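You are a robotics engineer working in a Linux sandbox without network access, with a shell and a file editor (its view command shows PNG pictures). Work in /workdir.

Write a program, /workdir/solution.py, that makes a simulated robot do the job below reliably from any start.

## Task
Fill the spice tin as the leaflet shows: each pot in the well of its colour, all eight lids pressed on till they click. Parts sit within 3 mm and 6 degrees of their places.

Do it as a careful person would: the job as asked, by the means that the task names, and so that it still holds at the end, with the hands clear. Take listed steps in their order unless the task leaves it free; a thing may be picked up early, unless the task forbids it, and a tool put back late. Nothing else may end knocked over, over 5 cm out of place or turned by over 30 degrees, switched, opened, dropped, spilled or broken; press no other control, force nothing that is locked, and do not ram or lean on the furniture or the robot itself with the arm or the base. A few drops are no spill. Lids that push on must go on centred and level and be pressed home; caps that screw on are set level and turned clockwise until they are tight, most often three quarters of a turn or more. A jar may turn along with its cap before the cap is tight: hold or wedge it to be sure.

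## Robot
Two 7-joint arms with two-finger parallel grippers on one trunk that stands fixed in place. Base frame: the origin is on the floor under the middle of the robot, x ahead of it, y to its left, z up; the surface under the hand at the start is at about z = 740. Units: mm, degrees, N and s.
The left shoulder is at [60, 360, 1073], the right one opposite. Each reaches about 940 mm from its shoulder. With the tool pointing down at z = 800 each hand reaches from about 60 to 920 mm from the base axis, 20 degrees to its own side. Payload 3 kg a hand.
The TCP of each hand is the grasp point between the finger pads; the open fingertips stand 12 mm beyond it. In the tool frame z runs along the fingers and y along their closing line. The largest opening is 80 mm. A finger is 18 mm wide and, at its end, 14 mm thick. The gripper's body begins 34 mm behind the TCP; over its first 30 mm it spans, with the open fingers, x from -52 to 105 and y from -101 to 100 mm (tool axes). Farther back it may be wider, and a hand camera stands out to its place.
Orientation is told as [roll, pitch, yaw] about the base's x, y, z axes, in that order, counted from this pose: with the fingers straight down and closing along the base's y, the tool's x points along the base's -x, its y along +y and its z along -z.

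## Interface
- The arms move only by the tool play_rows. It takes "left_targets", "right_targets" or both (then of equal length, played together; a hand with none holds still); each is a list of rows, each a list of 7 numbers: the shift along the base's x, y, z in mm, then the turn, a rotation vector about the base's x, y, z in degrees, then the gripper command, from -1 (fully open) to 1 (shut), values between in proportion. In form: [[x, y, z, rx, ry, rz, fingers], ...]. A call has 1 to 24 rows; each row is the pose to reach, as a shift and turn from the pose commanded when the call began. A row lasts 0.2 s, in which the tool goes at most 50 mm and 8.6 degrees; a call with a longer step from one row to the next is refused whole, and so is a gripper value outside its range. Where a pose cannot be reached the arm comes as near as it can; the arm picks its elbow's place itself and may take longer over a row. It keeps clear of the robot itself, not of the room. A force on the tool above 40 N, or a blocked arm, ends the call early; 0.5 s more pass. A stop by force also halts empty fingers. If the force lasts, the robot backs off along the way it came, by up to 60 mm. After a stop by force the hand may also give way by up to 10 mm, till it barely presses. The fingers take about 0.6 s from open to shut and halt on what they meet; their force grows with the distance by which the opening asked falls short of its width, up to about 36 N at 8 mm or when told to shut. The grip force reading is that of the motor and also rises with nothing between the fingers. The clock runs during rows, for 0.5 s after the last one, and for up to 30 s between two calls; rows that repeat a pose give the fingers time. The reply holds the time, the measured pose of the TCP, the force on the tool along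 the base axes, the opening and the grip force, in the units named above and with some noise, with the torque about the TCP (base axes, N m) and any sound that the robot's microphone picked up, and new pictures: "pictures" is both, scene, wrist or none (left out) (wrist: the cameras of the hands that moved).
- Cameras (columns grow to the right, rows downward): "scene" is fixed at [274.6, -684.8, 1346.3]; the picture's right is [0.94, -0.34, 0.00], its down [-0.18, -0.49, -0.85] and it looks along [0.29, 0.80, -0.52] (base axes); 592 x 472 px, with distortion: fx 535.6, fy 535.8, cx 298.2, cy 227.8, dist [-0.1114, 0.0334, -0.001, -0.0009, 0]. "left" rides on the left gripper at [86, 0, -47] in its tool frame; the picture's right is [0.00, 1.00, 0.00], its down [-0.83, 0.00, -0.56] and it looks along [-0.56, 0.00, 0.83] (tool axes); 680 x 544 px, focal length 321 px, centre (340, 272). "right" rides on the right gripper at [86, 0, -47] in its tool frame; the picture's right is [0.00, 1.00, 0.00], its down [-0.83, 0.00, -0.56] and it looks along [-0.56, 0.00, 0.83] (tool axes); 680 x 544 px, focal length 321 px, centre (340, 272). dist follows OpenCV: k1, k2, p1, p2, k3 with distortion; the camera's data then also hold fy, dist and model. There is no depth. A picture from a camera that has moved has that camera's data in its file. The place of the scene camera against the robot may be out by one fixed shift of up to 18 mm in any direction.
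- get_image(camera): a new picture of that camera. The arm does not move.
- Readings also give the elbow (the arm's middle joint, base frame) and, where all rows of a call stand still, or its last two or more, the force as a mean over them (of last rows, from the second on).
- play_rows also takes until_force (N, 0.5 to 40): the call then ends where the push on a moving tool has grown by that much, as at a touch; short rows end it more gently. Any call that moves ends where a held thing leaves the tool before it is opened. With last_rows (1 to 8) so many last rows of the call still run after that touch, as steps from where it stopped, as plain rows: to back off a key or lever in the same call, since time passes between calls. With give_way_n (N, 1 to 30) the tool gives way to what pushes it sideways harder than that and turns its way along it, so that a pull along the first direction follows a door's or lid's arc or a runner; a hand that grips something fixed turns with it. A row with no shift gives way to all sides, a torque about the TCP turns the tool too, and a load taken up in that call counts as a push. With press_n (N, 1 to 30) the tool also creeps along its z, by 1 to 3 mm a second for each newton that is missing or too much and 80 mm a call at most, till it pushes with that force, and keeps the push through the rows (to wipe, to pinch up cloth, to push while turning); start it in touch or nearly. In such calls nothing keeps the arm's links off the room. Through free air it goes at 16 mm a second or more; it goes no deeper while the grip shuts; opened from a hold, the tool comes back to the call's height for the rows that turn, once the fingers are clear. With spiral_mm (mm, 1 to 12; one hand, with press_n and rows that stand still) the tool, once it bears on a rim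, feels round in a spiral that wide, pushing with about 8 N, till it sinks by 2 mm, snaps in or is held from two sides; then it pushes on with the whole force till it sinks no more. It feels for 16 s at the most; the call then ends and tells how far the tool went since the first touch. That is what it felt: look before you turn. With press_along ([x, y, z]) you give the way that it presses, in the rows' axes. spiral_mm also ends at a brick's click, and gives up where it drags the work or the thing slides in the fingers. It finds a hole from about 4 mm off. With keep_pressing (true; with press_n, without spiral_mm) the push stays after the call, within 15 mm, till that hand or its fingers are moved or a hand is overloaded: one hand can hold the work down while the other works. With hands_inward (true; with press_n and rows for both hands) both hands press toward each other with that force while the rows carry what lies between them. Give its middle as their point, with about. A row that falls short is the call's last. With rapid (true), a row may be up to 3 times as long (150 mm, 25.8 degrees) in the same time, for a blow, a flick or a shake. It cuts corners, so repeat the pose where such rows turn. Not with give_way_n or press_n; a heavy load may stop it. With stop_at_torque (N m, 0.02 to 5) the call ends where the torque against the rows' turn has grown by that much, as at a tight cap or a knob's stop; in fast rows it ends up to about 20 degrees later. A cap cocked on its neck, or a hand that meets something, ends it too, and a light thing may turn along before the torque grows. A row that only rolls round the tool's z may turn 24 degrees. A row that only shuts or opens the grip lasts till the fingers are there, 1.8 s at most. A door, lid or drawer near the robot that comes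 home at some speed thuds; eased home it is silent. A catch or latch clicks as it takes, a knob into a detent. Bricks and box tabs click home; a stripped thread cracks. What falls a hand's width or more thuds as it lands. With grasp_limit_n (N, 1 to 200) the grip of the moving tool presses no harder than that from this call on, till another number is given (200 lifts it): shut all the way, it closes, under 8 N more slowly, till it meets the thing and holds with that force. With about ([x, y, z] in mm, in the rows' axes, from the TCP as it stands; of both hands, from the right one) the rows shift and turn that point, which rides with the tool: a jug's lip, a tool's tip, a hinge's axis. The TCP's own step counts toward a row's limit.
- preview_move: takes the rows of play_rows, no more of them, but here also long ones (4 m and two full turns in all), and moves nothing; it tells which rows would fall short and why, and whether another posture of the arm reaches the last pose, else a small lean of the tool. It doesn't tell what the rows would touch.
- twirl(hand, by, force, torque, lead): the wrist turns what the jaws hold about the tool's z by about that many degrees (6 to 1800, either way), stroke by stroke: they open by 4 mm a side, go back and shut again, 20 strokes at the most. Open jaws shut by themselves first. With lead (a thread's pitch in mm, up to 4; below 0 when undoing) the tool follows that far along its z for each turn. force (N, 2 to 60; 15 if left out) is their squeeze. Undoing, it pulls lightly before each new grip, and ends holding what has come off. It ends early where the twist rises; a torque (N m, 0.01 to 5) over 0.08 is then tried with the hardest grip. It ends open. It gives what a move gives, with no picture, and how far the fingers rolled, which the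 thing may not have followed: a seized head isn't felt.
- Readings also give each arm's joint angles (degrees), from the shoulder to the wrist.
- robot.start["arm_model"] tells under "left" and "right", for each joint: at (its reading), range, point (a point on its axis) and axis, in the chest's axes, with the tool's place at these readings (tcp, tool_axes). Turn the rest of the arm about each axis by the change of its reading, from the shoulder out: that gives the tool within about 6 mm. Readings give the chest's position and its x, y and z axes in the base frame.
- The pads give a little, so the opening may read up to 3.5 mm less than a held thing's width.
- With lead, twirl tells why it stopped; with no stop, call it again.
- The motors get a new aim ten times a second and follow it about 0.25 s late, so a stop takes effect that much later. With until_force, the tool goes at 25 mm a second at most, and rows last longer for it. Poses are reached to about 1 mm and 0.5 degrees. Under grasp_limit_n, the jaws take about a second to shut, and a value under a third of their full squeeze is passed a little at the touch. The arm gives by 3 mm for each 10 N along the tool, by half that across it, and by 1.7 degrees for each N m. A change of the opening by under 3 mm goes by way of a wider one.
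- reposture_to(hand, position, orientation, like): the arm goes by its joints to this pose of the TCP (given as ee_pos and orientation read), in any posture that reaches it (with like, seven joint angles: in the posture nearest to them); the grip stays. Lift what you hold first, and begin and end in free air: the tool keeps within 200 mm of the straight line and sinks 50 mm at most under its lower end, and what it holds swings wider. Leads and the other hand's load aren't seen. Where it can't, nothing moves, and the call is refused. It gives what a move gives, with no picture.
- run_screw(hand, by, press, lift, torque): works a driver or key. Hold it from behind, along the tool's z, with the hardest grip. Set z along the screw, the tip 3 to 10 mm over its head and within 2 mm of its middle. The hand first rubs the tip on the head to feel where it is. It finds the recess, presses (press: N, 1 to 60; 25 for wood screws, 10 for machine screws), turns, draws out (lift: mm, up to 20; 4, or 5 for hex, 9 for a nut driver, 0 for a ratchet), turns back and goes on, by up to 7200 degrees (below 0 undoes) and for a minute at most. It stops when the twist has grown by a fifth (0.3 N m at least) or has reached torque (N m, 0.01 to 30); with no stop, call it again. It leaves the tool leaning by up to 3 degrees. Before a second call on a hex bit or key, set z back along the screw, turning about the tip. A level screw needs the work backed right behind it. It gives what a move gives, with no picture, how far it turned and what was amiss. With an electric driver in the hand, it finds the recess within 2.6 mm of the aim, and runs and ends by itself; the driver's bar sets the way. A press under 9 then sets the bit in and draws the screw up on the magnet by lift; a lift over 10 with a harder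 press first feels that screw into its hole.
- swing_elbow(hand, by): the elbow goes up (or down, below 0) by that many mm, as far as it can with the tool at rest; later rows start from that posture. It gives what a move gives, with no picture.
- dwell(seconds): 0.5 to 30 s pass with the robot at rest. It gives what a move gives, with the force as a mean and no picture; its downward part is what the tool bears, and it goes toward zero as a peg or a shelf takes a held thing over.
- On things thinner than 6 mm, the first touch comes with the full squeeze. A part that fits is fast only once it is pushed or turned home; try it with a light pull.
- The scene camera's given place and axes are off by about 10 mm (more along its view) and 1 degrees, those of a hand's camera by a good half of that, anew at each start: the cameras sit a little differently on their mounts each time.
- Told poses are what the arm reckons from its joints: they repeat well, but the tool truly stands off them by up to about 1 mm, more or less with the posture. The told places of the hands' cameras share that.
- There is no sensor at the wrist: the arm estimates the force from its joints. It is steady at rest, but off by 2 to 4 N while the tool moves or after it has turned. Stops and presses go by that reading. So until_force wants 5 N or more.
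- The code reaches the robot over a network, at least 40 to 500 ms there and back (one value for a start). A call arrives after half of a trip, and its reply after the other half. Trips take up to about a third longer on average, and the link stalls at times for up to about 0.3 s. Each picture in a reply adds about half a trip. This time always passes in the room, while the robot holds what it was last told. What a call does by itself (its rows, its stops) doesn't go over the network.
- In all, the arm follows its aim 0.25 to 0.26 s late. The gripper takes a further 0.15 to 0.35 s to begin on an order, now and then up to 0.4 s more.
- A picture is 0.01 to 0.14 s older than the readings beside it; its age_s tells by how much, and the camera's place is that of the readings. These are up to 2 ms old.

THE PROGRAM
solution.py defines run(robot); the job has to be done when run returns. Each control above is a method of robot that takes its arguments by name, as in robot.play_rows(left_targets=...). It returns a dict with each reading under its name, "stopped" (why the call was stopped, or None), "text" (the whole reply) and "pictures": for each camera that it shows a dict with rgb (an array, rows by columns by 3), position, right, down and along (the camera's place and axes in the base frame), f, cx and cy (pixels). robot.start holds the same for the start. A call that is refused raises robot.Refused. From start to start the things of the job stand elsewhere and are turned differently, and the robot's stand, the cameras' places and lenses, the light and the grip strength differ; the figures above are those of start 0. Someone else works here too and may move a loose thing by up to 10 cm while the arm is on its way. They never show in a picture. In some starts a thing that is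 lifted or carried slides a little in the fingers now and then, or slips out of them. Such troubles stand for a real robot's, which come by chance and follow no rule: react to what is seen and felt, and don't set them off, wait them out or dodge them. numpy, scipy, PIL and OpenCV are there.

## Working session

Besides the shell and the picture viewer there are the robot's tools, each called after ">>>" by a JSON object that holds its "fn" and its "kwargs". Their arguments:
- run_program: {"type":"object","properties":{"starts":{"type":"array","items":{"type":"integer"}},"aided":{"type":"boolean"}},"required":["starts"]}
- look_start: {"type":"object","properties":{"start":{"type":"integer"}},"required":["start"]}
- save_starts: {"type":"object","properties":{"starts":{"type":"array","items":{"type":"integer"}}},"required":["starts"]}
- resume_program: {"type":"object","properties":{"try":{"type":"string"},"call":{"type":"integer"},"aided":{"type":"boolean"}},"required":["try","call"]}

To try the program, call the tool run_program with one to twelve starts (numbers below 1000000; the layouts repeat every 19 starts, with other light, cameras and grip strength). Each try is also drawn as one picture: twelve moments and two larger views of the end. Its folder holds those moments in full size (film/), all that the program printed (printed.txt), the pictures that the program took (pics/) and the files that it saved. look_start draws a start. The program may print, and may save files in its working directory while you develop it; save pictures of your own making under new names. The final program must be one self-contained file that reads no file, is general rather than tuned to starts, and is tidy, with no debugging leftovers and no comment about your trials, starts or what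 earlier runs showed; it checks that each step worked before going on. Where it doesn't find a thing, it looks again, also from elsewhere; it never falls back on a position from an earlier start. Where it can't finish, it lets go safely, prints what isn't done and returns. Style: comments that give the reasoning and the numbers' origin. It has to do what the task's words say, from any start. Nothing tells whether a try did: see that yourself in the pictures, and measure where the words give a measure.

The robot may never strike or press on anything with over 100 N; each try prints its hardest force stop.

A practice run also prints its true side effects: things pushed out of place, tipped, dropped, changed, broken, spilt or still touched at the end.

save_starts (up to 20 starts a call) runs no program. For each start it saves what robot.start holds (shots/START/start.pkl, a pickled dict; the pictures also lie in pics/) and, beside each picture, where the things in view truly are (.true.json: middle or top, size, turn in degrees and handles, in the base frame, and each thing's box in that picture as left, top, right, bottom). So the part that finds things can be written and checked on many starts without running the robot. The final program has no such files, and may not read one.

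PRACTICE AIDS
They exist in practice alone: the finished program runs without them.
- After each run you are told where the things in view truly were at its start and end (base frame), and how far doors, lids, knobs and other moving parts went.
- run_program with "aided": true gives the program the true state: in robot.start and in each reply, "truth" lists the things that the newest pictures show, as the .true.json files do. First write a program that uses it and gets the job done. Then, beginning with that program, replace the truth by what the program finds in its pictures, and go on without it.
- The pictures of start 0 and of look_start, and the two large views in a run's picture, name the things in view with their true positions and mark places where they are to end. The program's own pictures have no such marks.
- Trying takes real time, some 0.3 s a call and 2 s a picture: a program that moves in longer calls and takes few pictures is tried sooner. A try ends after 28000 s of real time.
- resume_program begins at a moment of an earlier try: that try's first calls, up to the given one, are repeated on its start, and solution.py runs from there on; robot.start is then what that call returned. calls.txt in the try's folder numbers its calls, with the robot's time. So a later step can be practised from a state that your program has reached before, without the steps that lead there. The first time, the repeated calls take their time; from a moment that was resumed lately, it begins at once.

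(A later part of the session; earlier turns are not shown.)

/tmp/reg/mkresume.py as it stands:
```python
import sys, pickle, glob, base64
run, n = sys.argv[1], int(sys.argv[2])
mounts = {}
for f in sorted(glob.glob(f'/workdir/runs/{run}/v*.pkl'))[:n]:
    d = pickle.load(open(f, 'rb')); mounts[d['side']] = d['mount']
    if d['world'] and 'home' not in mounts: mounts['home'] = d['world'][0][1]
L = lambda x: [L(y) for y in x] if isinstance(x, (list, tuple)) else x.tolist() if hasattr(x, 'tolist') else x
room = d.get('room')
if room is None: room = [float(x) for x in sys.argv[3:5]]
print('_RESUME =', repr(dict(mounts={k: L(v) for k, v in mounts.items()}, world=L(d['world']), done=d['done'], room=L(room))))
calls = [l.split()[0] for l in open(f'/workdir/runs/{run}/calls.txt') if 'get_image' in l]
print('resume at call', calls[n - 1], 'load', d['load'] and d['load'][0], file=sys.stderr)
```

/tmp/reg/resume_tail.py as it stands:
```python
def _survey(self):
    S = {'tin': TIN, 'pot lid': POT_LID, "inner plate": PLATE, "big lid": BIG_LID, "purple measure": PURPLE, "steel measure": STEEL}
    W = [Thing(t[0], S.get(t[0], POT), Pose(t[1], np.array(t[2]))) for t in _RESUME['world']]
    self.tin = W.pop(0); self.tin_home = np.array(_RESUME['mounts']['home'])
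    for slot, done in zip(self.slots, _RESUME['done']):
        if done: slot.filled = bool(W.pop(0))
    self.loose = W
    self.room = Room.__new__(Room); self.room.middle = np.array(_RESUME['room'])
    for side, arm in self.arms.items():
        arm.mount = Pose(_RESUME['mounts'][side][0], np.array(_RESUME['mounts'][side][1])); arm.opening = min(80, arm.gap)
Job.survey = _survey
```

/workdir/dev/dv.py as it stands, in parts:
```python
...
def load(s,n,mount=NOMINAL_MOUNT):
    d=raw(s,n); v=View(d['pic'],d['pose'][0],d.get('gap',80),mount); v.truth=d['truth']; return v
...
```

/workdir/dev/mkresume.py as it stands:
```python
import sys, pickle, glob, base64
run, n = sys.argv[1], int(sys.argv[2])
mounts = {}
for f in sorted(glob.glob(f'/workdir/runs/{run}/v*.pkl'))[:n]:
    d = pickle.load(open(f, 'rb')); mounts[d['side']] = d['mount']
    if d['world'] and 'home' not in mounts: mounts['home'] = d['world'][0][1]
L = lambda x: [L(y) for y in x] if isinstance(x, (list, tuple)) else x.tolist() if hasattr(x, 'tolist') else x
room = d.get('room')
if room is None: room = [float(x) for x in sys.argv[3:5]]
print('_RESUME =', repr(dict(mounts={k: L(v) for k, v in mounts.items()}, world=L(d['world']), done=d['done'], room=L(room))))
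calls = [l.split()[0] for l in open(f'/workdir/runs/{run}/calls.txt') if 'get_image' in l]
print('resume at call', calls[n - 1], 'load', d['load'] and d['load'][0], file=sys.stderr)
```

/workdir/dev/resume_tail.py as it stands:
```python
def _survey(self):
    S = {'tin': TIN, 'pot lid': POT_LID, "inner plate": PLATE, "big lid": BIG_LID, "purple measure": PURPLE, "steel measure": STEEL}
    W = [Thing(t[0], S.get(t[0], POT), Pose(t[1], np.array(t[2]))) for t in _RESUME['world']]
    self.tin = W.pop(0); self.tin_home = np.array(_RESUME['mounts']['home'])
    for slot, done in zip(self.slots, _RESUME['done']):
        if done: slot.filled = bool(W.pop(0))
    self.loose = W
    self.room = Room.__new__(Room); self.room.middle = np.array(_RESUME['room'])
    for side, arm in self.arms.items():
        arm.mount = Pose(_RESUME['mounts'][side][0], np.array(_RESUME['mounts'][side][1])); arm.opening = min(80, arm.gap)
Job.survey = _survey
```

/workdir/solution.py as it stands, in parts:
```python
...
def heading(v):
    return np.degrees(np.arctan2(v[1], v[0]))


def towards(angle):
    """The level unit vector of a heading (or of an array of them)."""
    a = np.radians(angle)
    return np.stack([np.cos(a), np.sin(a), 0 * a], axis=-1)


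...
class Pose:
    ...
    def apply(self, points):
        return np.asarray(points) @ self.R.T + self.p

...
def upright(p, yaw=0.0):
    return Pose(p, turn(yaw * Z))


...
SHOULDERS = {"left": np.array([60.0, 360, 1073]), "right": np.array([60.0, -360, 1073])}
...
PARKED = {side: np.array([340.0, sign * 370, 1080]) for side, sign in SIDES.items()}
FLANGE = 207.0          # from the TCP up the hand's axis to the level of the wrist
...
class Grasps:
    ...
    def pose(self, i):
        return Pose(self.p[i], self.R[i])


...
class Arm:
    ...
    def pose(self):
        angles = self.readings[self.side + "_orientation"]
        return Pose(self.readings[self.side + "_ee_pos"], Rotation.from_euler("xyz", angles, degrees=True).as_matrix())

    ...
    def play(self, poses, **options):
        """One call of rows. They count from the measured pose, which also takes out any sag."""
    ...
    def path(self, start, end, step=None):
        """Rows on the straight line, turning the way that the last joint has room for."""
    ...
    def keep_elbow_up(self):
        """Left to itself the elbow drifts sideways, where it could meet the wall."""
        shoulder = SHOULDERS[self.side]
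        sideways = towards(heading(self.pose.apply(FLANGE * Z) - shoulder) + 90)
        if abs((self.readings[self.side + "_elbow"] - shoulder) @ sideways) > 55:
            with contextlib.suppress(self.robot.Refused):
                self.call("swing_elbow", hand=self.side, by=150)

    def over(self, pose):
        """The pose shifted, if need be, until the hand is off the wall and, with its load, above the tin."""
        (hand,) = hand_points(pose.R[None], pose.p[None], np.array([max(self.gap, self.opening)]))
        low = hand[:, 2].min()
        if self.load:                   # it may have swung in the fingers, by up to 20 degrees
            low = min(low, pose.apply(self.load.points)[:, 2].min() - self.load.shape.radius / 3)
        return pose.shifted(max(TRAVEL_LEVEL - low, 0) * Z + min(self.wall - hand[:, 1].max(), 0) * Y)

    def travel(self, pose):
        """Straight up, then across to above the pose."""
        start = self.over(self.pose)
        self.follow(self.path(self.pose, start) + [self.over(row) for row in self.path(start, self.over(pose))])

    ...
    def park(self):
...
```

View /workdir/runs/042_start236/film.png

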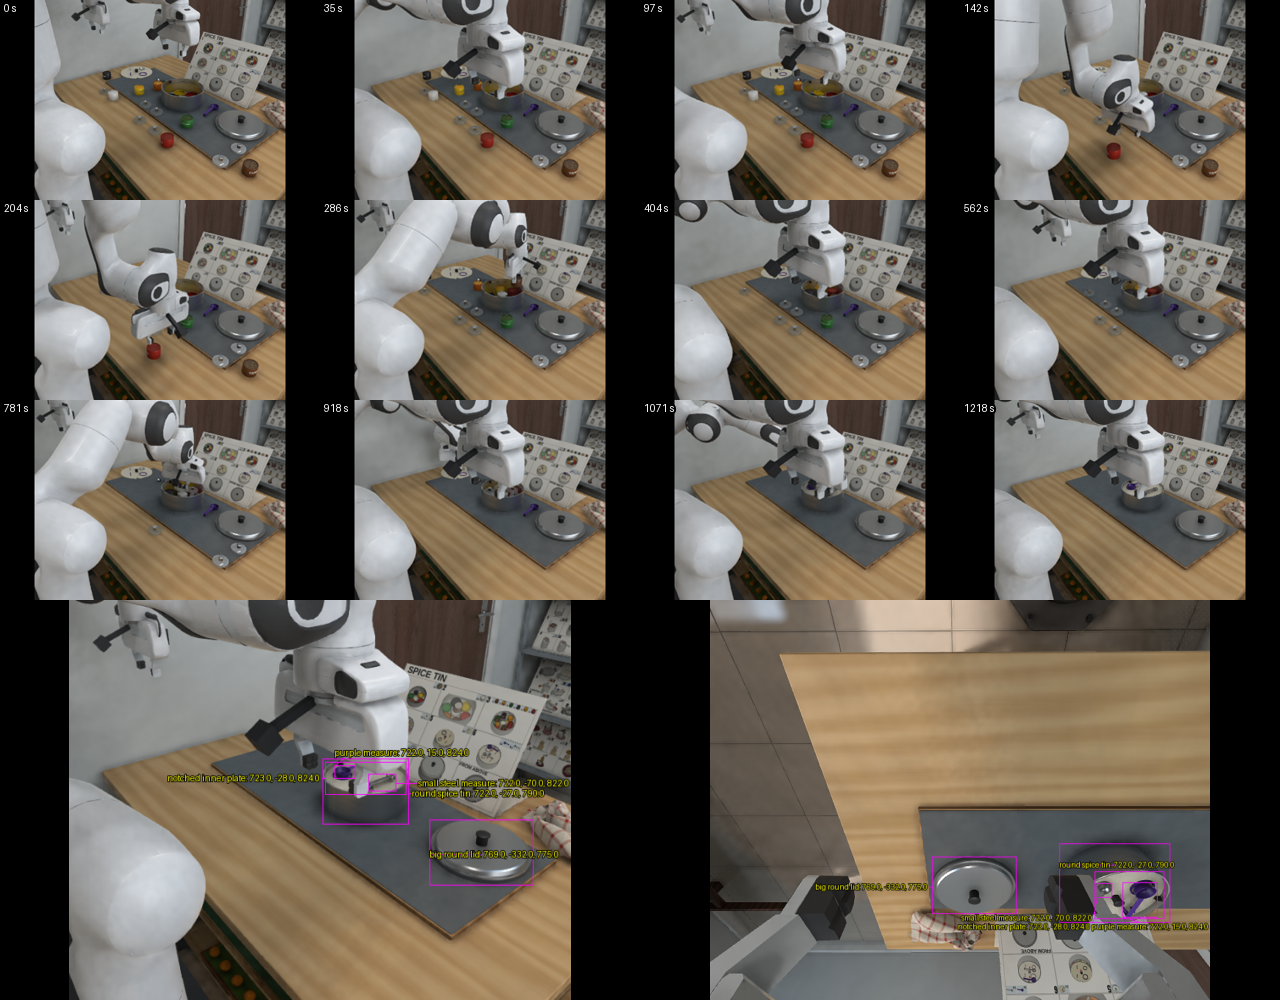

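```bash
cd /workdir; cat src/e_arm.py; cat src/d_plan.py | head -120
```

```text
# -------------------------------------------------------------------------------- motion

TRAVEL_LEVEL = BOARD + RIM + 14         # hand and load stay above this on their way


class Setback(Exception):
    """A step did not work out; the job can go on after a fresh look."""


class Arm:
    def __init__(self, robot, side, readings):
        self.robot, self.side, self.readings = robot, side, readings    # both arms share the readings
        self.mount = NOMINAL_MOUNT
        self.opening = 80.0             # as commanded
        self.load = None                # the held thing, with its pose in the hand
        self.give = np.zeros(3)         # how far a press has left the hand behind its command
        self.wall = np.inf              # the y beyond which the hand must not go
        self.clicked = self.dropped = False     # what has happened with the present part

    @property
    def pose(self):
        angles = self.readings[self.side + "_orientation"]
        return Pose(self.readings[self.side + "_ee_pos"], Rotation.from_euler("xyz", angles, degrees=True).as_matrix())

    @property
    def gap(self):
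        return self.readings[self.side + "_finger_gap"]

    def call(self, control, **arguments):
        self.readings.update(getattr(self.robot, control)(**arguments))
        self.clicked |= "snap" in self.readings["text"]
        if self.load and (self.gap < 2 or "left the tool" in self.readings["text"]):
            self.load, self.dropped = None, True
            raise Setback("it slipped out of the fingers")

    def look(self):
        self.call("get_image", camera=self.side)
        return View(self.readings["pictures"][self.side], self.pose.p, self.gap, self.mount)

    def play(self, poses, **options):
        """One call of rows. They count from the measured pose, which also takes out any sag."""
        start, self.give = self.pose.shifted(self.give), np.zeros(3)
        rows = [[*map(float, np.r_[pose.p - start.p, turn_vector(pose.R @ start.R.T)]), 1 - self.opening / 40]
                for pose in poses]
        try:
            self.call("play_rows", **{self.side + "_targets": rows}, **options)
        except self.robot.Refused as refusal:
            raise Setback(f"a move was refused ({refusal})") from refusal

    def set_opening(self, opening):
        self.opening = float(min(opening, 80))
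        self.play([self.pose] * 2)

    def shut(self):
        """A limit above the full squeeze of 36 N takes nothing from the grip, but slows the jaws."""
        self.opening = 0.0
        self.play([self.pose] * 2, grasp_limit_n=60)

    def path(self, start, end, step=None):
        """Rows on the straight line, turning the way that the last joint has room for."""
        def angles(pose):
            yaw = heading(pose.p - SHOULDERS[self.side]) + SIDES[self.side] * wrist_turn(self.side, pose.yaw, pose.p)
            return np.r_[turn_vector(pose.R @ turn(-yaw * Z))[:2], yaw]
        first, last, step = angles(start), angles(end), step or (25 if self.load else 36)
        count = int(max(np.linalg.norm(end.p - start.p) / step, np.linalg.norm(last - first) / 7)) + 1
        return [Pose(p, turn(a * (1, 1, 0)) @ turn(a * Z))
                for p, a in zip(np.linspace(start.p, end.p, count + 1), np.linspace(first, last, count + 1))][1:]

    def move(self, pose):
        self.follow(self.path(self.pose, pose))

    def follow(self, rows):
        """Through free air, where nothing should stop the arm."""
        for i in range(0, len(rows), 12):
            self.play(rows[i:i + 12] + rows[-1:] * (i + 12 >= len(rows)))
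            if self.readings["stopped"]:
                raise Setback(f"the {self.side} arm was stopped ({self.readings['stopped']})")
            if len(rows) > 4:
                self.keep_elbow_up()
        if np.linalg.norm(self.pose.p - rows[-1].p) > 5:
            raise Setback(f"the {self.side} arm fell short")

    def keep_elbow_up(self):
        """Left to itself the elbow drifts sideways, where it could meet the wall."""
        shoulder = SHOULDERS[self.side]
        sideways = towards(heading(self.pose.apply(FLANGE * Z) - shoulder) + 90)
        if abs((self.readings[self.side + "_elbow"] - shoulder) @ sideways) > 55:
            with contextlib.suppress(self.robot.Refused):
                self.call("swing_elbow", hand=self.side, by=150)

    def over(self, pose):
        """The pose shifted, if need be, until the hand is off the wall and, with its load, above the tin."""
        (hand,) = hand_points(pose.R[None], pose.p[None], np.array([max(self.gap, self.opening)]))
        low = hand[:, 2].min()
        if self.load:                   # it may have swung in the fingers, by up to 20 degrees
            low = min(low, pose.apply(self.load.points)[:, 2].min() - self.load.shape.radius / 3)
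        return pose.shifted(max(TRAVEL_LEVEL - low, 0) * Z + min(self.wall - hand[:, 1].max(), 0) * Y)

    def travel(self, pose):
        """Straight up, then across to above the pose."""
        start = self.over(self.pose)
        self.follow(self.path(self.pose, start) + [self.over(row) for row in self.path(start, self.over(pose))])

    def feel_to(self, pose, force=8, step=5):
        """Go slowly toward the pose and stop at a touch; return how much of the way is left."""
        way = np.linalg.norm(pose.p - self.pose.p)
        self.play(self.path(self.pose, pose, max(step, way / 23)), until_force=force)
        rest = pose.p - self.pose.p
        ran_through = not self.readings["stopped"] and "out of reach" not in self.readings["text"]
        if ran_through and 1.5 < np.linalg.norm(rest) < 20:
            self.give = rest
        return np.linalg.norm(rest)

    def let_go(self):
        """Open just enough, rise, and return what was held, with its pose in the room."""
        thing, self.load = self.load.at(self.pose @ self.load.pose), None
        self.set_opening(self.gap + NARROW)
        self.move(self.over(self.pose.shifted(75 * Z)))
        return thing

    @property
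    def flipped(self):
        """Whether a steep lean has turned the forearm over, which the planner does not reckon with."""
        return abs(self.readings[self.side + "_joint angles"][4]) > 100

    def park(self):
        if np.linalg.norm(self.pose.p - PARKED[self.side]) > 10:
            self.travel(Pose(PARKED[self.side]))
        if self.flipped:
            with contextlib.suppress(self.robot.Refused):
                self.call("reposture_to", hand=self.side, position=PARKED[self.side].tolist(),
                          orientation=[0, 0, 0], like=[0, -45, 0, 160, 0, 60, 0])


# ------------------------------------------------------------------------------ planning

SHOULDERS = {"left": np.array([60.0, 360, 1073]), "right": np.array([60.0, -360, 1073])}
SIDES = {"left": 1, "right": -1}
PARKED = {side: np.array([340.0, sign * 370, 1080]) for side, sign in SIDES.items()}
FLANGE = 207.0          # from the TCP up the hand's axis to the level of the wrist
HANDS_APART = 290.0     # nearer to the parked hand than this, the robot holds the other one back
ROOMY = 12.0            # a clearance beyond which more is no better


def hull_points(corners, spacing):
    """Points on the bottom and the sides of a piece given by its lower and upper rectangle."""
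    def between(a, b, step=spacing):
        return np.linspace(a, b, int(np.ceil(np.linalg.norm(b - a, axis=-1).max() / step)) + 1)

    def ring(level, step):
        return np.vstack([between(a, b, step) for a, b in zip(level, np.roll(level, 1, 0))])

    lower, upper = np.reshape(corners, (2, 4, 3))
    bottom = between(between(lower[0], lower[1]), between(lower[3], lower[2])).reshape(-1, 3)
    edge = ring(lower, 4)               # so close that the tin's thin wall cannot pass between them
    return np.unique(np.vstack([edge, bottom, *(ring(level, spacing) for level in between(lower, upper))]), axis=0)


# Palm, cable box, camera, its stalk, back of the hand and last link, each drawn 3 wider and 1 lower than measured.
BODY_PIECES = [slab(-23, 23, -104, 104, 33) + slab(-23, 23, -104, 104, 80),
               slab(25, 55, -21, 21, 44) + slab(25, 55, -21, 21, 83),
               slab(-111, -69, -16, 16, 47) + slab(-111, -69, -16, 16, 82),
               slab(-72, -28, -9, 9, 68) + slab(-72, -28, -9, 9, 69),
               slab(-35, 35, -104, 104, 88) + slab(-35, 35, -104, 104, 100),
               slab(-46, 46, -30, 30, 100) + slab(-52, 52, -30, 30, 200)]
FINGER_POINTS = np.vstack([hull_points(piece, 5) for piece in finger_pieces(0.01)])
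BODY_POINTS = np.vstack([hull_points(piece, 8) for piece in BODY_PIECES])


def hand_points(R, p, gaps):
    """Surface points of the hand for each of many poses and openings."""
    fingers = FINGER_POINTS + np.multiply.outer(gaps / 2, np.sign(FINGER_POINTS) * Y)
    R = np.swapaxes(R, 1, 2)
    return np.concatenate([fingers @ R, BODY_POINTS @ R], 1) + p[:, None]


def clearance(R, p, gaps, things, room=None):
    """The hand's least distance from the things and the room, for each of many poses."""
    if len(p) > 200:                    # in batches, to spare memory
        return np.concatenate([clearance(R[i:i + 200], p[i:i + 200], gaps[i:i + 200], things, room)
                               for i in range(0, len(p), 200)])
    points = hand_points(R, p, gaps)
    least = np.full(len(p), ROOMY)
    if room:
        least = np.minimum(least, room.clearance(points).min(1))
    ceiling = max(thing.middle[2] + thing.shape.height for thing in things) + ROOMY
    owner, points = np.nonzero(points[..., 2] < ceiling)[0], points[points[..., 2] < ceiling]
    for thing in things:
        span = thing.shape.radius + 2 * ROOMY
        if apart(p.T, thing.middle).min() < span + 130:
            top = thing.shape.height + ROOMY
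            near = (points @ thing.pose.R[:, 2] < thing.pose.p @ thing.pose.R[:, 2] + top)
            near[near] = apart(points[near].T, thing.middle) < span
            np.minimum.at(least, owner[near], distance_to(thing, points[near]))
    return least


def wrist_turn(side, yaw, p):
    """The last joint's angle (range -209 to 119) at which the hand has this yaw at this place."""
    return wrap(SIDES[side] * (yaw - heading((p - SHOULDERS[side]).T)) + 45) - 45


def wrist_of(side, flange, axis):
    """The wrist's place, its hinge (pointing left) and the forearm's direction, with the elbow up.

    From the arm model: the wrist is 88 beside the hand's axis, upper arm and forearm span 327
    and 393, and the forearm's own axis runs 12 degrees steeper than its span.
    """
    forearm = SHOULDERS[side] - flange
    left = np.cross(forearm, Z)
    for _ in range(3):
        hinge = unit(np.cross(forearm, axis))
        hinge *= np.sign(dot(hinge, left))[:, None]
        wrist = flange + 88 * np.cross(axis, hinge)
        stretch = np.linalg.norm(SHOULDERS[side] - wrist, axis=1, keepdims=True)
        back = (SHOULDERS[side] - wrist) / stretch
        bend = np.arccos(np.clip((stretch ** 2 + 393 ** 2 - 327 ** 2) / (2 * 393 * stretch), -1, 1)) + np.radians(12)
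        forearm = back * np.cos(bend) + unit(Z - back * back[:, 2:]) * np.sin(bend)
    return wrist, hinge, forearm


def strain(side, R, p, things=()):
    """The cost of many hand poses for one arm: infinite where it cannot take them."""
    axis = R[:, :, 2]
    flange = p + FLANGE * axis
    wrist, hinge, forearm = wrist_of(side, flange, axis)
    stretch = np.linalg.norm(wrist - SHOULDERS[side], axis=1)
    bend = heading((dot(forearm, axis), dot(np.cross(forearm, axis), hinge)))       # its range ends at -33
    possible = (stretch < 715) & (apart(wrist.T, SHOULDERS[side]) > 235) & (bend > -25) & (axis[:, 2] > 0.2)
    possible &= apart(flange.T, PARKED[side] * (1, -1, 1)) > HANDS_APART
    # The last joint's angle: as paths reckon it, from the hand's yaw, and as it is.
    twist = wrist_turn(side, heading((R[:, 0, 0] + R[:, 1, 1], R[:, 1, 0] - R[:, 0, 1])), p)
    possible &= abs(twist + 45) < 170
    twist += wrap(SIDES[side] * heading((dot(hinge, R[:, :, 1]), dot(hinge, R[:, :, 0]))) - twist)
    possible &= abs(twist + 45) < 150
    # The wrist's housing is a drum, 55 in radius at the most, that stands out by 110 toward the robot's middle.
    for out, radius in ((0, 62), (55, 62), (110, 50)):
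        underside = wrist - SIDES[side] * out * hinge - radius * Z
        possible &= underside[:, 2] > BOARD + 20
        for thing in things:
            possible &= distance_to(thing, underside, girth=radius * (not thing.fallen)) > 0
    # A steep lean has to bend away from the forearm; sideways or back, it flips the wrist over.
    steep = np.maximum(np.degrees(np.arccos(axis[:, 2].clip(-1, 1))) - 35, 0) / 10
    awkward = 8 * (1 - dot(hinge, unit(np.cross(forearm, Z))) ** 2) + (np.maximum(30 - bend, 0) / 10) ** 2
    # Close to a limit, there is no room left to correct the aim.
    marginal = (np.maximum(stretch - 690, 0) / 14) ** 2 + (np.maximum(abs(twist + 45) - 142, 0) / 2) ** 2
    return np.where(possible, marginal + (twist / 150) ** 2 + steep * awkward, np.inf)


class Grasps:
    """Ways to hold a part, as arrays: the hand's pose in its frame, width, the hand's lean, cost."""
```

```bash
cd /workdir; ls runs/042_start236; sed -n 235,275p runs/042_start236/calls.txt | cut -c1-260; cat runs/042_start236/printed.txt | head -40; cat build.sh
```

```text
calls.txt
film
film.png
pics
printed.txt
solution.py
235 405.0 s get_image
236 409.5 s play_rows
237 410.7 s swing_elbow
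238 412.5 s play_rows
239 413.5 s swing_elbow
240 414.8 s play_rows
241 418.0 s play_rows
242 418.3 s get_image
243 421.3 s play_rows
244 421.3 s get_image
245 424.2 s play_rows
246 426.1 s play_rows
247 429.1 s play_rows
248 432.0 s play_rows
249 433.0 s swing_elbow
250 434.7 s play_rows
251 435.7 s swing_elbow
252 435.8 s get_image
253 439.4 s play_rows
254 439.4 s get_image
255 440.9 s play_rows
256 444.3 s play_rows
257 445.6 s play_rows
258 446.9 s play_rows
259 448.3 s play_rows
260 448.3 s get_image
261 450.0 s play_rows
262 452.9 s play_rows
263 455.9 s play_rows
264 457.5 s play_rows
265 457.5 s get_image
266 460.5 s play_rows
267 460.6 s get_image
268 464.8 s play_rows
269 466.4 s play_rows
270 468.2 s play_rows
271 470.7 s play_rows
272 470.8 s get_image
273 473.8 s play_rows
274 473.9 s get_image
275 476.7 s play_rows
chilli pot: it is not where it was
curry leaf pot: the left arm was stopped (stopped in row 6 (left hand): the arm was blocked; the commanded pose is now the measured one)
curry leaf pot: the left arm was stopped (stopped in row 5 (left hand): the arm was blocked; the commanded pose is now the measured one)
chilli pot's lid: it slipped out of the fingers
chilli pot's lid: the left arm was stopped (stopped in row 12 (left hand): the arm was blocked; the commanded pose is now the measured one)
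chilli pot's lid: the left arm was stopped (stopped in row 6 (left hand): the arm was blocked (forearm on something outside); the commanded pose is now the measured one)
chilli pot's lid: the left arm was stopped (stopped in row 5 (left hand): the arm was blocked; the commanded pose is now the measured one)
chilli pot's lid: the left arm was stopped (stopped in row 6 (left hand): the arm was blocked; the commanded pose is now the measured one)
chilli pot's lid: the left arm was stopped (stopped in row 6 (left hand): the arm was blocked; the commanded pose is now the measured one)
chilli pot's lid: the left arm was stopped (stopped in row 5 (left hand): the arm was blocked; the commanded pose is now the measured one)
chilli pot's lid: the left arm was stopped (stopped in row 6 (left hand): the arm was blocked; the commanded pose is now the measured one)
big lid: the left arm was stopped (stopped in row 5 (left hand): the arm was blocked; the commanded pose is now the measured one)
big lid: the left arm was stopped (stopped in row 6 (left hand): the arm was blocked; the commanded pose is now the measured one)
big lid: the left arm was stopped (stopped in row 6 (left hand): the arm was blocked (forearm on something outside); the commanded pose is now the measured one)
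big lid: the left arm was stopped (stopped in row 5 (left hand): the arm was blocked; the commanded pose is now the measured one)
big lid: the left arm was stopped (stopped in row 3 (left hand): the arm was blocked (forearm on something outside); the commanded pose is now the measured one)
big lid: the left arm was stopped (stopped in row 3 (left hand): the arm was blocked; the commanded pose is now the measured one)
big lid: the left arm was stopped (stopped in row 6 (left hand): the arm was blocked; the commanded pose is now the measured one)
big lid: the left arm was stopped (stopped in row 3 (left hand): the arm was blocked; the commanded pose is now the measured one)
big lid: the left arm was stopped (stopped in row 3 (left hand): the arm was blocked; the commanded pose is now the measured one)
big lid: the left arm was stopped (stopped in row 6 (left hand): the arm was blocked; the commanded pose is now the measured one)
big lid: the left arm was stopped (stopped in row 5 (left hand): the arm was blocked; the commanded pose is now the measured one)
big lid: the left arm was stopped (stopped in row 3 (left hand): the arm was blocked; the commanded pose is now the measured one)
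Stopped: the big lid could not be put in.
Not done: big lid
#!/bin/sh
cd /workdir; cat src/[a-z]_*.py > dev/sol.py
if [ "$1" = final ]; then cp dev/sol.py solution.py; else cat dev/sol.py dev/debug_tail.py > solution.py; fi
if [ "$1" = resume ]; then shift; python3 dev/mkresume.py "$@" >> solution.py; cat dev/resume_tail.py >> solution.py; fi
python3 -m py_compile solution.py
```

```bash
cd /workdir; grep -n "park\|PARKED\|keep_elbow" src/*.py; sed -n '/def views_of_tin/,/^    def /p;/def recover/,/^    def /p;/def use/,/^    def /p' src/f_job.py; sed -n '/^def run/,$p' src/f_job.py; python3 - <<'E'
import pickle,glob
f=sorted(glob.glob('/workdir/shots/*/start.pkl'))[0]
s=pickle.load(open(f,'rb'))
m=s['arm_model']['left']
print(f); print(m)
print(s['left_joint angles'], s['left_elbow'])
E
```

```text
src/d_plan.py:7:PARKED = {side: np.array([340.0, sign * 370, 1080]) for side, sign in SIDES.items()}
src/d_plan.py:9:HANDS_APART = 290.0     # nearer to the parked hand than this, the robot holds the other one back
src/d_plan.py:98:    possible &= apart(flange.T, PARKED[side] * (1, -1, 1)) > HANDS_APART
src/e_arm.py:81:                self.keep_elbow_up()
src/e_arm.py:85:    def keep_elbow_up(self):
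src/e_arm.py:128:    def park(self):
src/e_arm.py:129:        if np.linalg.norm(self.pose.p - PARKED[self.side]) > 10:
src/e_arm.py:130:            self.travel(Pose(PARKED[self.side]))
src/e_arm.py:133:                self.call("reposture_to", hand=self.side, position=PARKED[self.side].tolist(),
src/f_job.py:57:                arm.park()
src/f_job.py:366:            if free > 15 and min(apart(pose.p, PARKED[s] * (1, -1, 1)) for s in sides) > HANDS_APART + 10:
src/f_job.py:714:                arm.park()
    def use(self, side):
        """That arm, with the other one out of its way."""
        for arm in self.arms.values():
            if arm.side != side or arm.flipped:
                arm.park()
        self.arm = self.arms[side]
        return self.arm

    # Looking

    def get_bearings(self):
    def views_of_tin(self, side=None):
        """Two close views of the tin, by the arm at work unless the other one is much nearer."""
        side = side or min(SIDES, key=lambda s: apart(self.tin.pose.p, SHOULDERS[s]) - 100 * (s == self.arm.side))
        arm, views = self.use(side), []
        out = heading(self.tin.pose.p - SHOULDERS[side])
        back = max(30, apart(self.tin.pose.p, SHOULDERS[side]) - 770)
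        arm.set_opening(80)
        for yaw in (-35, 35):
            arm.travel(upright(self.tin.pose.p - back * towards(out) + 190 * Z, out + yaw))
            views.append(arm.look())
        return views

    def locate_tin(self, views):
    def recover(self, slot):
        """After a setback, find out anew where the tin and the part are."""
        last_seen = self.arm.pose.p
        self.free_hand()
        slot.filled = slot.shape in PRESSES and any(arm.clicked for arm in self.arms.values())
        views = self.views_of_tin()
        if not slot.shape.large:
            self.locate_tin(views)
        lost = any(other.name == slot.name for other in self.missing())
        if lost and not slot.filled and apart(last_seen, self.part_in(slot).pose.p) < 90:
            seen = self.confirm(self.part_in(slot), views) if slot.shape is POT else self.part_at(slot, views)
            if seen:
                self.loose.append(Thing(slot.name, slot.shape, seen.pose))
        self.find_missing(last_seen)
        thing = self.choose(slot) if not slot.filled else None
        if thing and slot.shape not in PRESSES and self.accept(thing, slot):    # it fell into place
            self.loose.remove(thing)

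    def fill(self, slot):
def run(robot):
    job = Job(robot)
    try:
        job.work()
    except Setback as setback:
        print(f"Stopped: {setback}.")
    finally:
        job.wind_up()
    undone = [slot.label for slot in job.slots if not slot.filled]
    print("Not done: " + ", ".join(undone) if undone else "The tin is filled and shut.")
/workdir/shots/0/start.pkl
{'at': [-4.11, -36.53, 4.43, 157.18, 3.12, 59.3, -2.16], 'range': [[-164.0, 164.0], [-99.0, 99.0], [-164.0, 164.0], [6.0, 174.0], [-164.0, 164.0], [-33.0, 179.0], [-209.0, 119.0]], 'point': [[60.0, 360.0, 0.0], [60.0, 360.0, 0.0], [-127.6, 346.5, 253.9], [-61.2, 344.9, 302.9], [310.9, 354.2, 177.7], [310.9, 354.2, 177.7], [398.9, 357.4, 70.7]], 'axis': [[0.0, 0.0, -1.0], [-0.0717, 0.9974, 0.0], [0.5937, 0.0427, -0.8035], [-0.0096, 0.9989, 0.046], [-0.8593, -0.0317, 0.5105], [-0.0374, 0.9993, -0.0008], [-0.0001, 0.0008, 1.0]], 'slides': [False, False, False, False, False, False, False], 'tcp': [398.9, 357.4, -29.3], 'tool_axes': [[-1.0, 0.0004, -0.0001], [0.0004, 1.0, -0.0008], [0.0001, -0.0008, -1.0]]}
[-4.1, -36.5, 4.4, 157.2, 3.1, 59.3, -2.2] [-61.1, 345.0, 1375.9]
```

```bash
cd /workdir; ls runs/042_start236/pics | sed -n '1,400p' | grep json | tr '\n' ' ' | cut -c1-3000; echo; cat runs/042_start236/pics/249_left.json 2>/dev/null | head -c 900; grep -c swing runs/042_start236/calls.txt; wc -l runs/042_start236/calls.txt
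```

```text
000_left.json 000_right.json 000_scene.json 005_left.json 007_left.json 009_left.json 014_right.json 017_right.json 019_right.json 021_left.json 024_right.json 029_left.json 031_left.json 034_left.json 036_left.json 038_left.json 041_left.json 044_left.json 048_right.json 052_right.json 055_right.json 058_right.json 060_right.json 062_right.json 064_right.json 068_right.json 076_left.json 078_left.json 085_left.json 087_left.json 094_left.json 100_right.json 103_right.json 107_right.json 110_right.json 112_left.json 114_right.json 120_left.json 125_right.json 127_right.json 132_right.json 138_right.json 140_right.json 143_right.json 147_right.json 149_right.json 155_right.json 157_right.json 164_right.json 167_right.json 170_right.json 175_right.json 177_right.json 184_right.json 189_right.json 191_right.json 197_right.json 199_right.json 205_right.json 211_left.json 213_left.json 219_left.json 221_left.json 227_left.json 231_left.json 233_left.json 238_left.json 240_left.json 243_left.json 249_left.json 257_left.json 259_left.json 267_left.json 271_left.json 278_right.json 280_right.json 289_right.json 291_right.json 297_right.json 303_right.json 305_right.json 310_left.json 313_left.json 321_left.json 323_left.json 325_left.json 327_right.json 329_left.json 331_left.json 334_left.json 336_left.json 338_left.json 342_left.json 345_left.json 348_left.json 351_left.json 358_left.json 361_left.json 369_left.json 371_left.json 380_left.json 383_left.json 391_left.json 394_left.json 403_left.json 405_left.json 413_left.json 416_left.json 425_left.json 428_left.json 436_right.json 438_right.json 444_right.json 446_right.json 453_right.json 459_left.json 462_left.json 467_left.json 469_left.json 476_left.json 483_right.json 486_right.json 491_right.json 493_right.json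 500_right.json 503_right.json 505_right.json 509_right.json 512_right.json 519_right.json 522_right.json 524_right.json 529_right.json 531_right.json 539_right.json 543_right.json 545_right.json 550_right.json 552_right.json 554_right.json 561_right.json 564_right.json 567_right.json 572_right.json 574_right.json 581_right.json 587_left.json 589_left.json 593_left.json 596_left.json 602_left.json 604_left.json 612_left.json 614_left.json 622_right.json 624_right.json 629_right.json 637_right.json 639_right.json 645_right.json 647_right.json 655_right.json 657_right.json 664_left.json 666_left.json 671_left.json 673_left.json 682_left.json 684_left.json 692_left.json 695_left.json 703_left.json 706_left.json 715_left.json 717_left.json 731_left.json 734_left.json 748_left.json 751_left.json 760_left.json 762_left.json 

{"position": [641.8, -148.8, 935.2], "right": [-0.8141, 0.5807, -0.0023], "down": [0.5057, 0.7109, 0.4889], "along": [0.2855, 0.3968, -0.8723], "f": 321.1, "cx": 340.0, "cy": 272.0, "age_s": 0.039}35
714 runs/042_start236/calls.txt
```

```bash
cd /workdir; ./build.sh final; cat >> solution.py <<'E'


def run(robot):
    readings = dict(robot.start)
    arm = Arm(robot, "left", readings)
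    arm.wall = 580
    oc = arm.call
    def call(control, **a):
        try:
            oc(control, **a)
        finally:
            e = np.array(readings["left_elbow"]); sh = SHOULDERS["left"]
            side = towards(heading(arm.pose.apply(FLANGE * Z) - sh) + 90)
            print(control[:6], len(a.get("left_targets", [])), np.round(arm.pose.p), round(arm.pose.yaw), "E", np.round(e), "side", round((e - sh) @ side), np.round(readings["left_joint angles"]), readings["stopped"] or "", readings["text"][:0] if control != "swing_elbow" else readings["text"][:130].replace("\n", " "))
    arm.call = call
    tin = np.array([723., -27, 753])
    out = heading(tin - SHOULDERS["left"])
    def views():
        for yaw in (-35, 35):
            arm.travel(upright(tin - 30 * towards(out) + 190 * Z, out + yaw))
    def small(pose, n):
        rows = [arm.over(r) for r in arm.path(arm.pose, pose)]
        for i in range(0, len(rows), n):
            arm.play(rows[i:i + n])
            if readings["stopped"]:
                break
    try:
        for k in range(3):
            print("cycle", k)
            views()
            if k == 0:
                print(robot.preview_move(left_targets=[[-350, 380, 130, 0, 0, 0, -1]])["text"])
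            small(Pose(PARKED["left"]), 2)
            arm.keep_elbow_up()
        for k in range(3):
            print("cycle B", k)
            views()
            arm.park()
        for yaw in (-120, 80):
            print("cycle C", yaw)
            arm.travel(upright(tin + 100 * Z, out + yaw))
            views()
            small(Pose(PARKED["left"]), 2)
    except Setback as s:
        print(s)
E
```

```text
(no output)
```

>>> {"fn": "run_program", "kwargs": {"starts": [236], "aided": true}}

```text
start 236: the program ran to its end; ended at 161 s after 100 calls; force stops 0; side effects: none; picture: runs/043_start236/film.png
truly, at the start (base frame, mm): round spice tin middle [722.0, -27.0, 790.0], turned -1.0 degrees; salt pot middle [482.0, 219.0, 759.0], turned 80.0 degrees; chilli pot middle [468.0, -223.0, 759.0], turned -129.0 degrees; turmeric pot middle [604.0, 167.0, 771.0], turned 2.0 degrees; mustard pot middle [572.0, 465.0, 759.0], turned -92.0 degrees; curry leaf pot middle [599.0, -190.0, 771.0], turned -61.0 degrees; dal pot middle [709.0, 147.0, 771.0], turned -98.0 degrees; cumin pot middle [587.0, -505.0, 759.0], turned -12.0 degrees; small steel measure middle [799.0, 194.0, 757.0], turned -48.0 degrees; purple measure middle [758.0, -179.0, 759.0], turned -168.0 degrees; notched inner plate middle [744.0, 408.0, 762.0], turned 150.0 degrees; pot lid middle [478.0, 311.0, 752.0], turned 168.0 degrees; pot lid middle [475.0, -30.0, 752.0], turned -2.0 degrees; pot lid middle [559.0, 48.0, 764.0], turned -172.0 degrees; pot lid middle [562.0, -35.0, 764.0], turned 121.0 degrees; pot lid middle [481.0, -129.0, 752.0], turned 146.0 degrees
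truly, at the end (base frame, mm): round spice tin middle [722.0, -27.0, 790.0], turned -1.0 degrees; salt pot middle [482.0, 219.0, 759.0], turned 80.0 degrees; chilli pot middle [468.0, -223.0, 759.0], turned -129.0 degrees; turmeric pot middle [604.0, 167.0, 771.0], turned 2.0 degrees; mustard pot middle [572.0, 465.0, 759.0], turned -92.0 degrees; curry leaf pot middle [599.0, -190.0, 771.0], turned -61.0 degrees; dal pot middle [709.0, 147.0, 771.0], turned -98.0 degrees; cumin pot middle [587.0, -505.0, 759.0], turned -12.0 degrees; small steel measure middle [799.0, 194.0, 757.0], turned -48.0 degrees; purple measure middle [758.0, -179.0, 759.0], turned -168.0 degrees; notched inner plate middle [744.0, 408.0, 762.0], turned 150.0 degrees; pot lid middle [478.0, 311.0, 752.0], turned 168.0 degrees; pot lid middle [475.0, -30.0, 752.0], turned -2.0 degrees; pot lid middle [559.0, 48.0, 764.0], turned -172.0 degrees; pot lid middle [562.0, -35.0, 764.0], turned 121.0 degrees; pot lid middle [481.0, -129.0, 752.0], turned 146.0 degrees
.  275. 1045.] 1 E [ -32.  271. 1373.] side -107 [-23. -34.  34. 150.  21.  60.  -3.]  
play_r 2 [ 384.  323. 1063.] 0 E [ -85.  265. 1350.] side -110 [-21. -45.  26. 156.  20.  67. -10.]  
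play_r 2 [ 340.  370. 1080.] 0 E [-123.  253. 1321.] side -101 [-23. -54.  19. 160.  15.  74. -17.]  
cycle C 80
play_r 12 [588. 112. 935.] 32 E [ 250.  371. 1339.] side 91 [-23.  25.  51. 118. -26.  49.  75.]  
swing_ 0 [588. 113. 934.] 32 E [ 219.  310. 1354.] side 22 [ 10.  16.  16. 119.  -6.  45.  62.]  time_s: 138.8 left_ee_pos: [588.0, 113.0, 933.6] left_orientation: [0.2, -0.1, 32.4] left_force: [2.1, -0.7, -0.9] left_moment: [-
play_r 7 [723. -27. 854.] 50 E [ 335.  223. 1184.] side 20 [24. 56. 10. 65. -9. 60. 84.]  
play_r 12 [705. -18. 912.] -25 E [ 340.  275. 1218.] side 68 [  8.  51.  33.  73. -28.  64.  19.]  
swing_ 0 [705. -18. 912.] -25 E [ 340.  275. 1218.] side 68 [  8.  51.  33.  73. -28.  64.  19.]  time_s: 145.2 left_ee_pos: [705.1, -18.4, 912.0] left_orientation: [-0.1, -0.3, -24.5] left_force: [-0.9, 1.0, -0.6] left_moment: 
play_r 7 [698. -11. 943.] -65 E [ 336.  292. 1233.] side 80 [  3.  49.  40.  75. -32.  67. -20.]  
swing_ 0 [698. -11. 943.] -65 E [ 332.  284. 1238.] side 71 [  6.  47.  36.  75. -28.  66. -22.]  time_s: 148.9 left_ee_pos: [697.8, -11.0, 943.2] left_orientation: [0.2, 0.1, -65.3] left_force: [-2.9, 2.0, 1.6] left_moment: [-0
play_r 13 [697. -12. 942.] 5 E [ 331.  283. 1238.] side 70 [  6.  47.  35.  75. -28.  66.  48.]  
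swing_ 0 [697. -12. 942.] 5 E [ 331.  284. 1238.] side 71 [  6.  47.  35.  75. -28.  66.  48.]  time_s: 152.9 left_ee_pos: [696.7, -11.9, 942.2] left_orientation: [0.0, 0.0, 4.8] left_force: [0.9, 1.1, 0.3] left_moment: [-0.22
play_r 2 [652.  36. 960.] 4 E [ 294.  322. 1298.] side 79 [ -3.  34.  38.  95. -24.  59.  47.]  
play_r 2 [608.  83. 976.] 3 E [ 244.  342. 1342.] side 66 [-12.  22.  42. 110. -18.  54.  42.]  
play_r 2 [562. 131. 994.] 3 E [ 176.  339. 1378.] side 29 [-20.   8.  45. 123.  -8.  51.  33.]  
play_r 2 [ 518.  179. 1012.] 3 E [  99.  315. 1394.] side -28 [-22.  -7.  43. 134.   6.  51.  19.]  
play_r 2 [ 474.  227. 1028.] 2 E [  30.  292. 1391.] side -74 [-22. -21.  39. 143.  16.  55.   7.]  
play_r 2 [ 428.  274. 1045.] 1 E [ -31.  284. 1377.] side -94 [-19. -33.  31. 150.  19.  60.  -1.]  
play_r 2 [ 384.  323. 1063.] 0 E [ -84.  276. 1354.] side -100 [-19. -44.  24. 156.  17.  66.  -8.]  
play_r 2 [ 340.  370. 1080.] 0 E [-129.  267. 1323.] side -86 [-20. -54.  16. 160.  14.  73. -14.]
```

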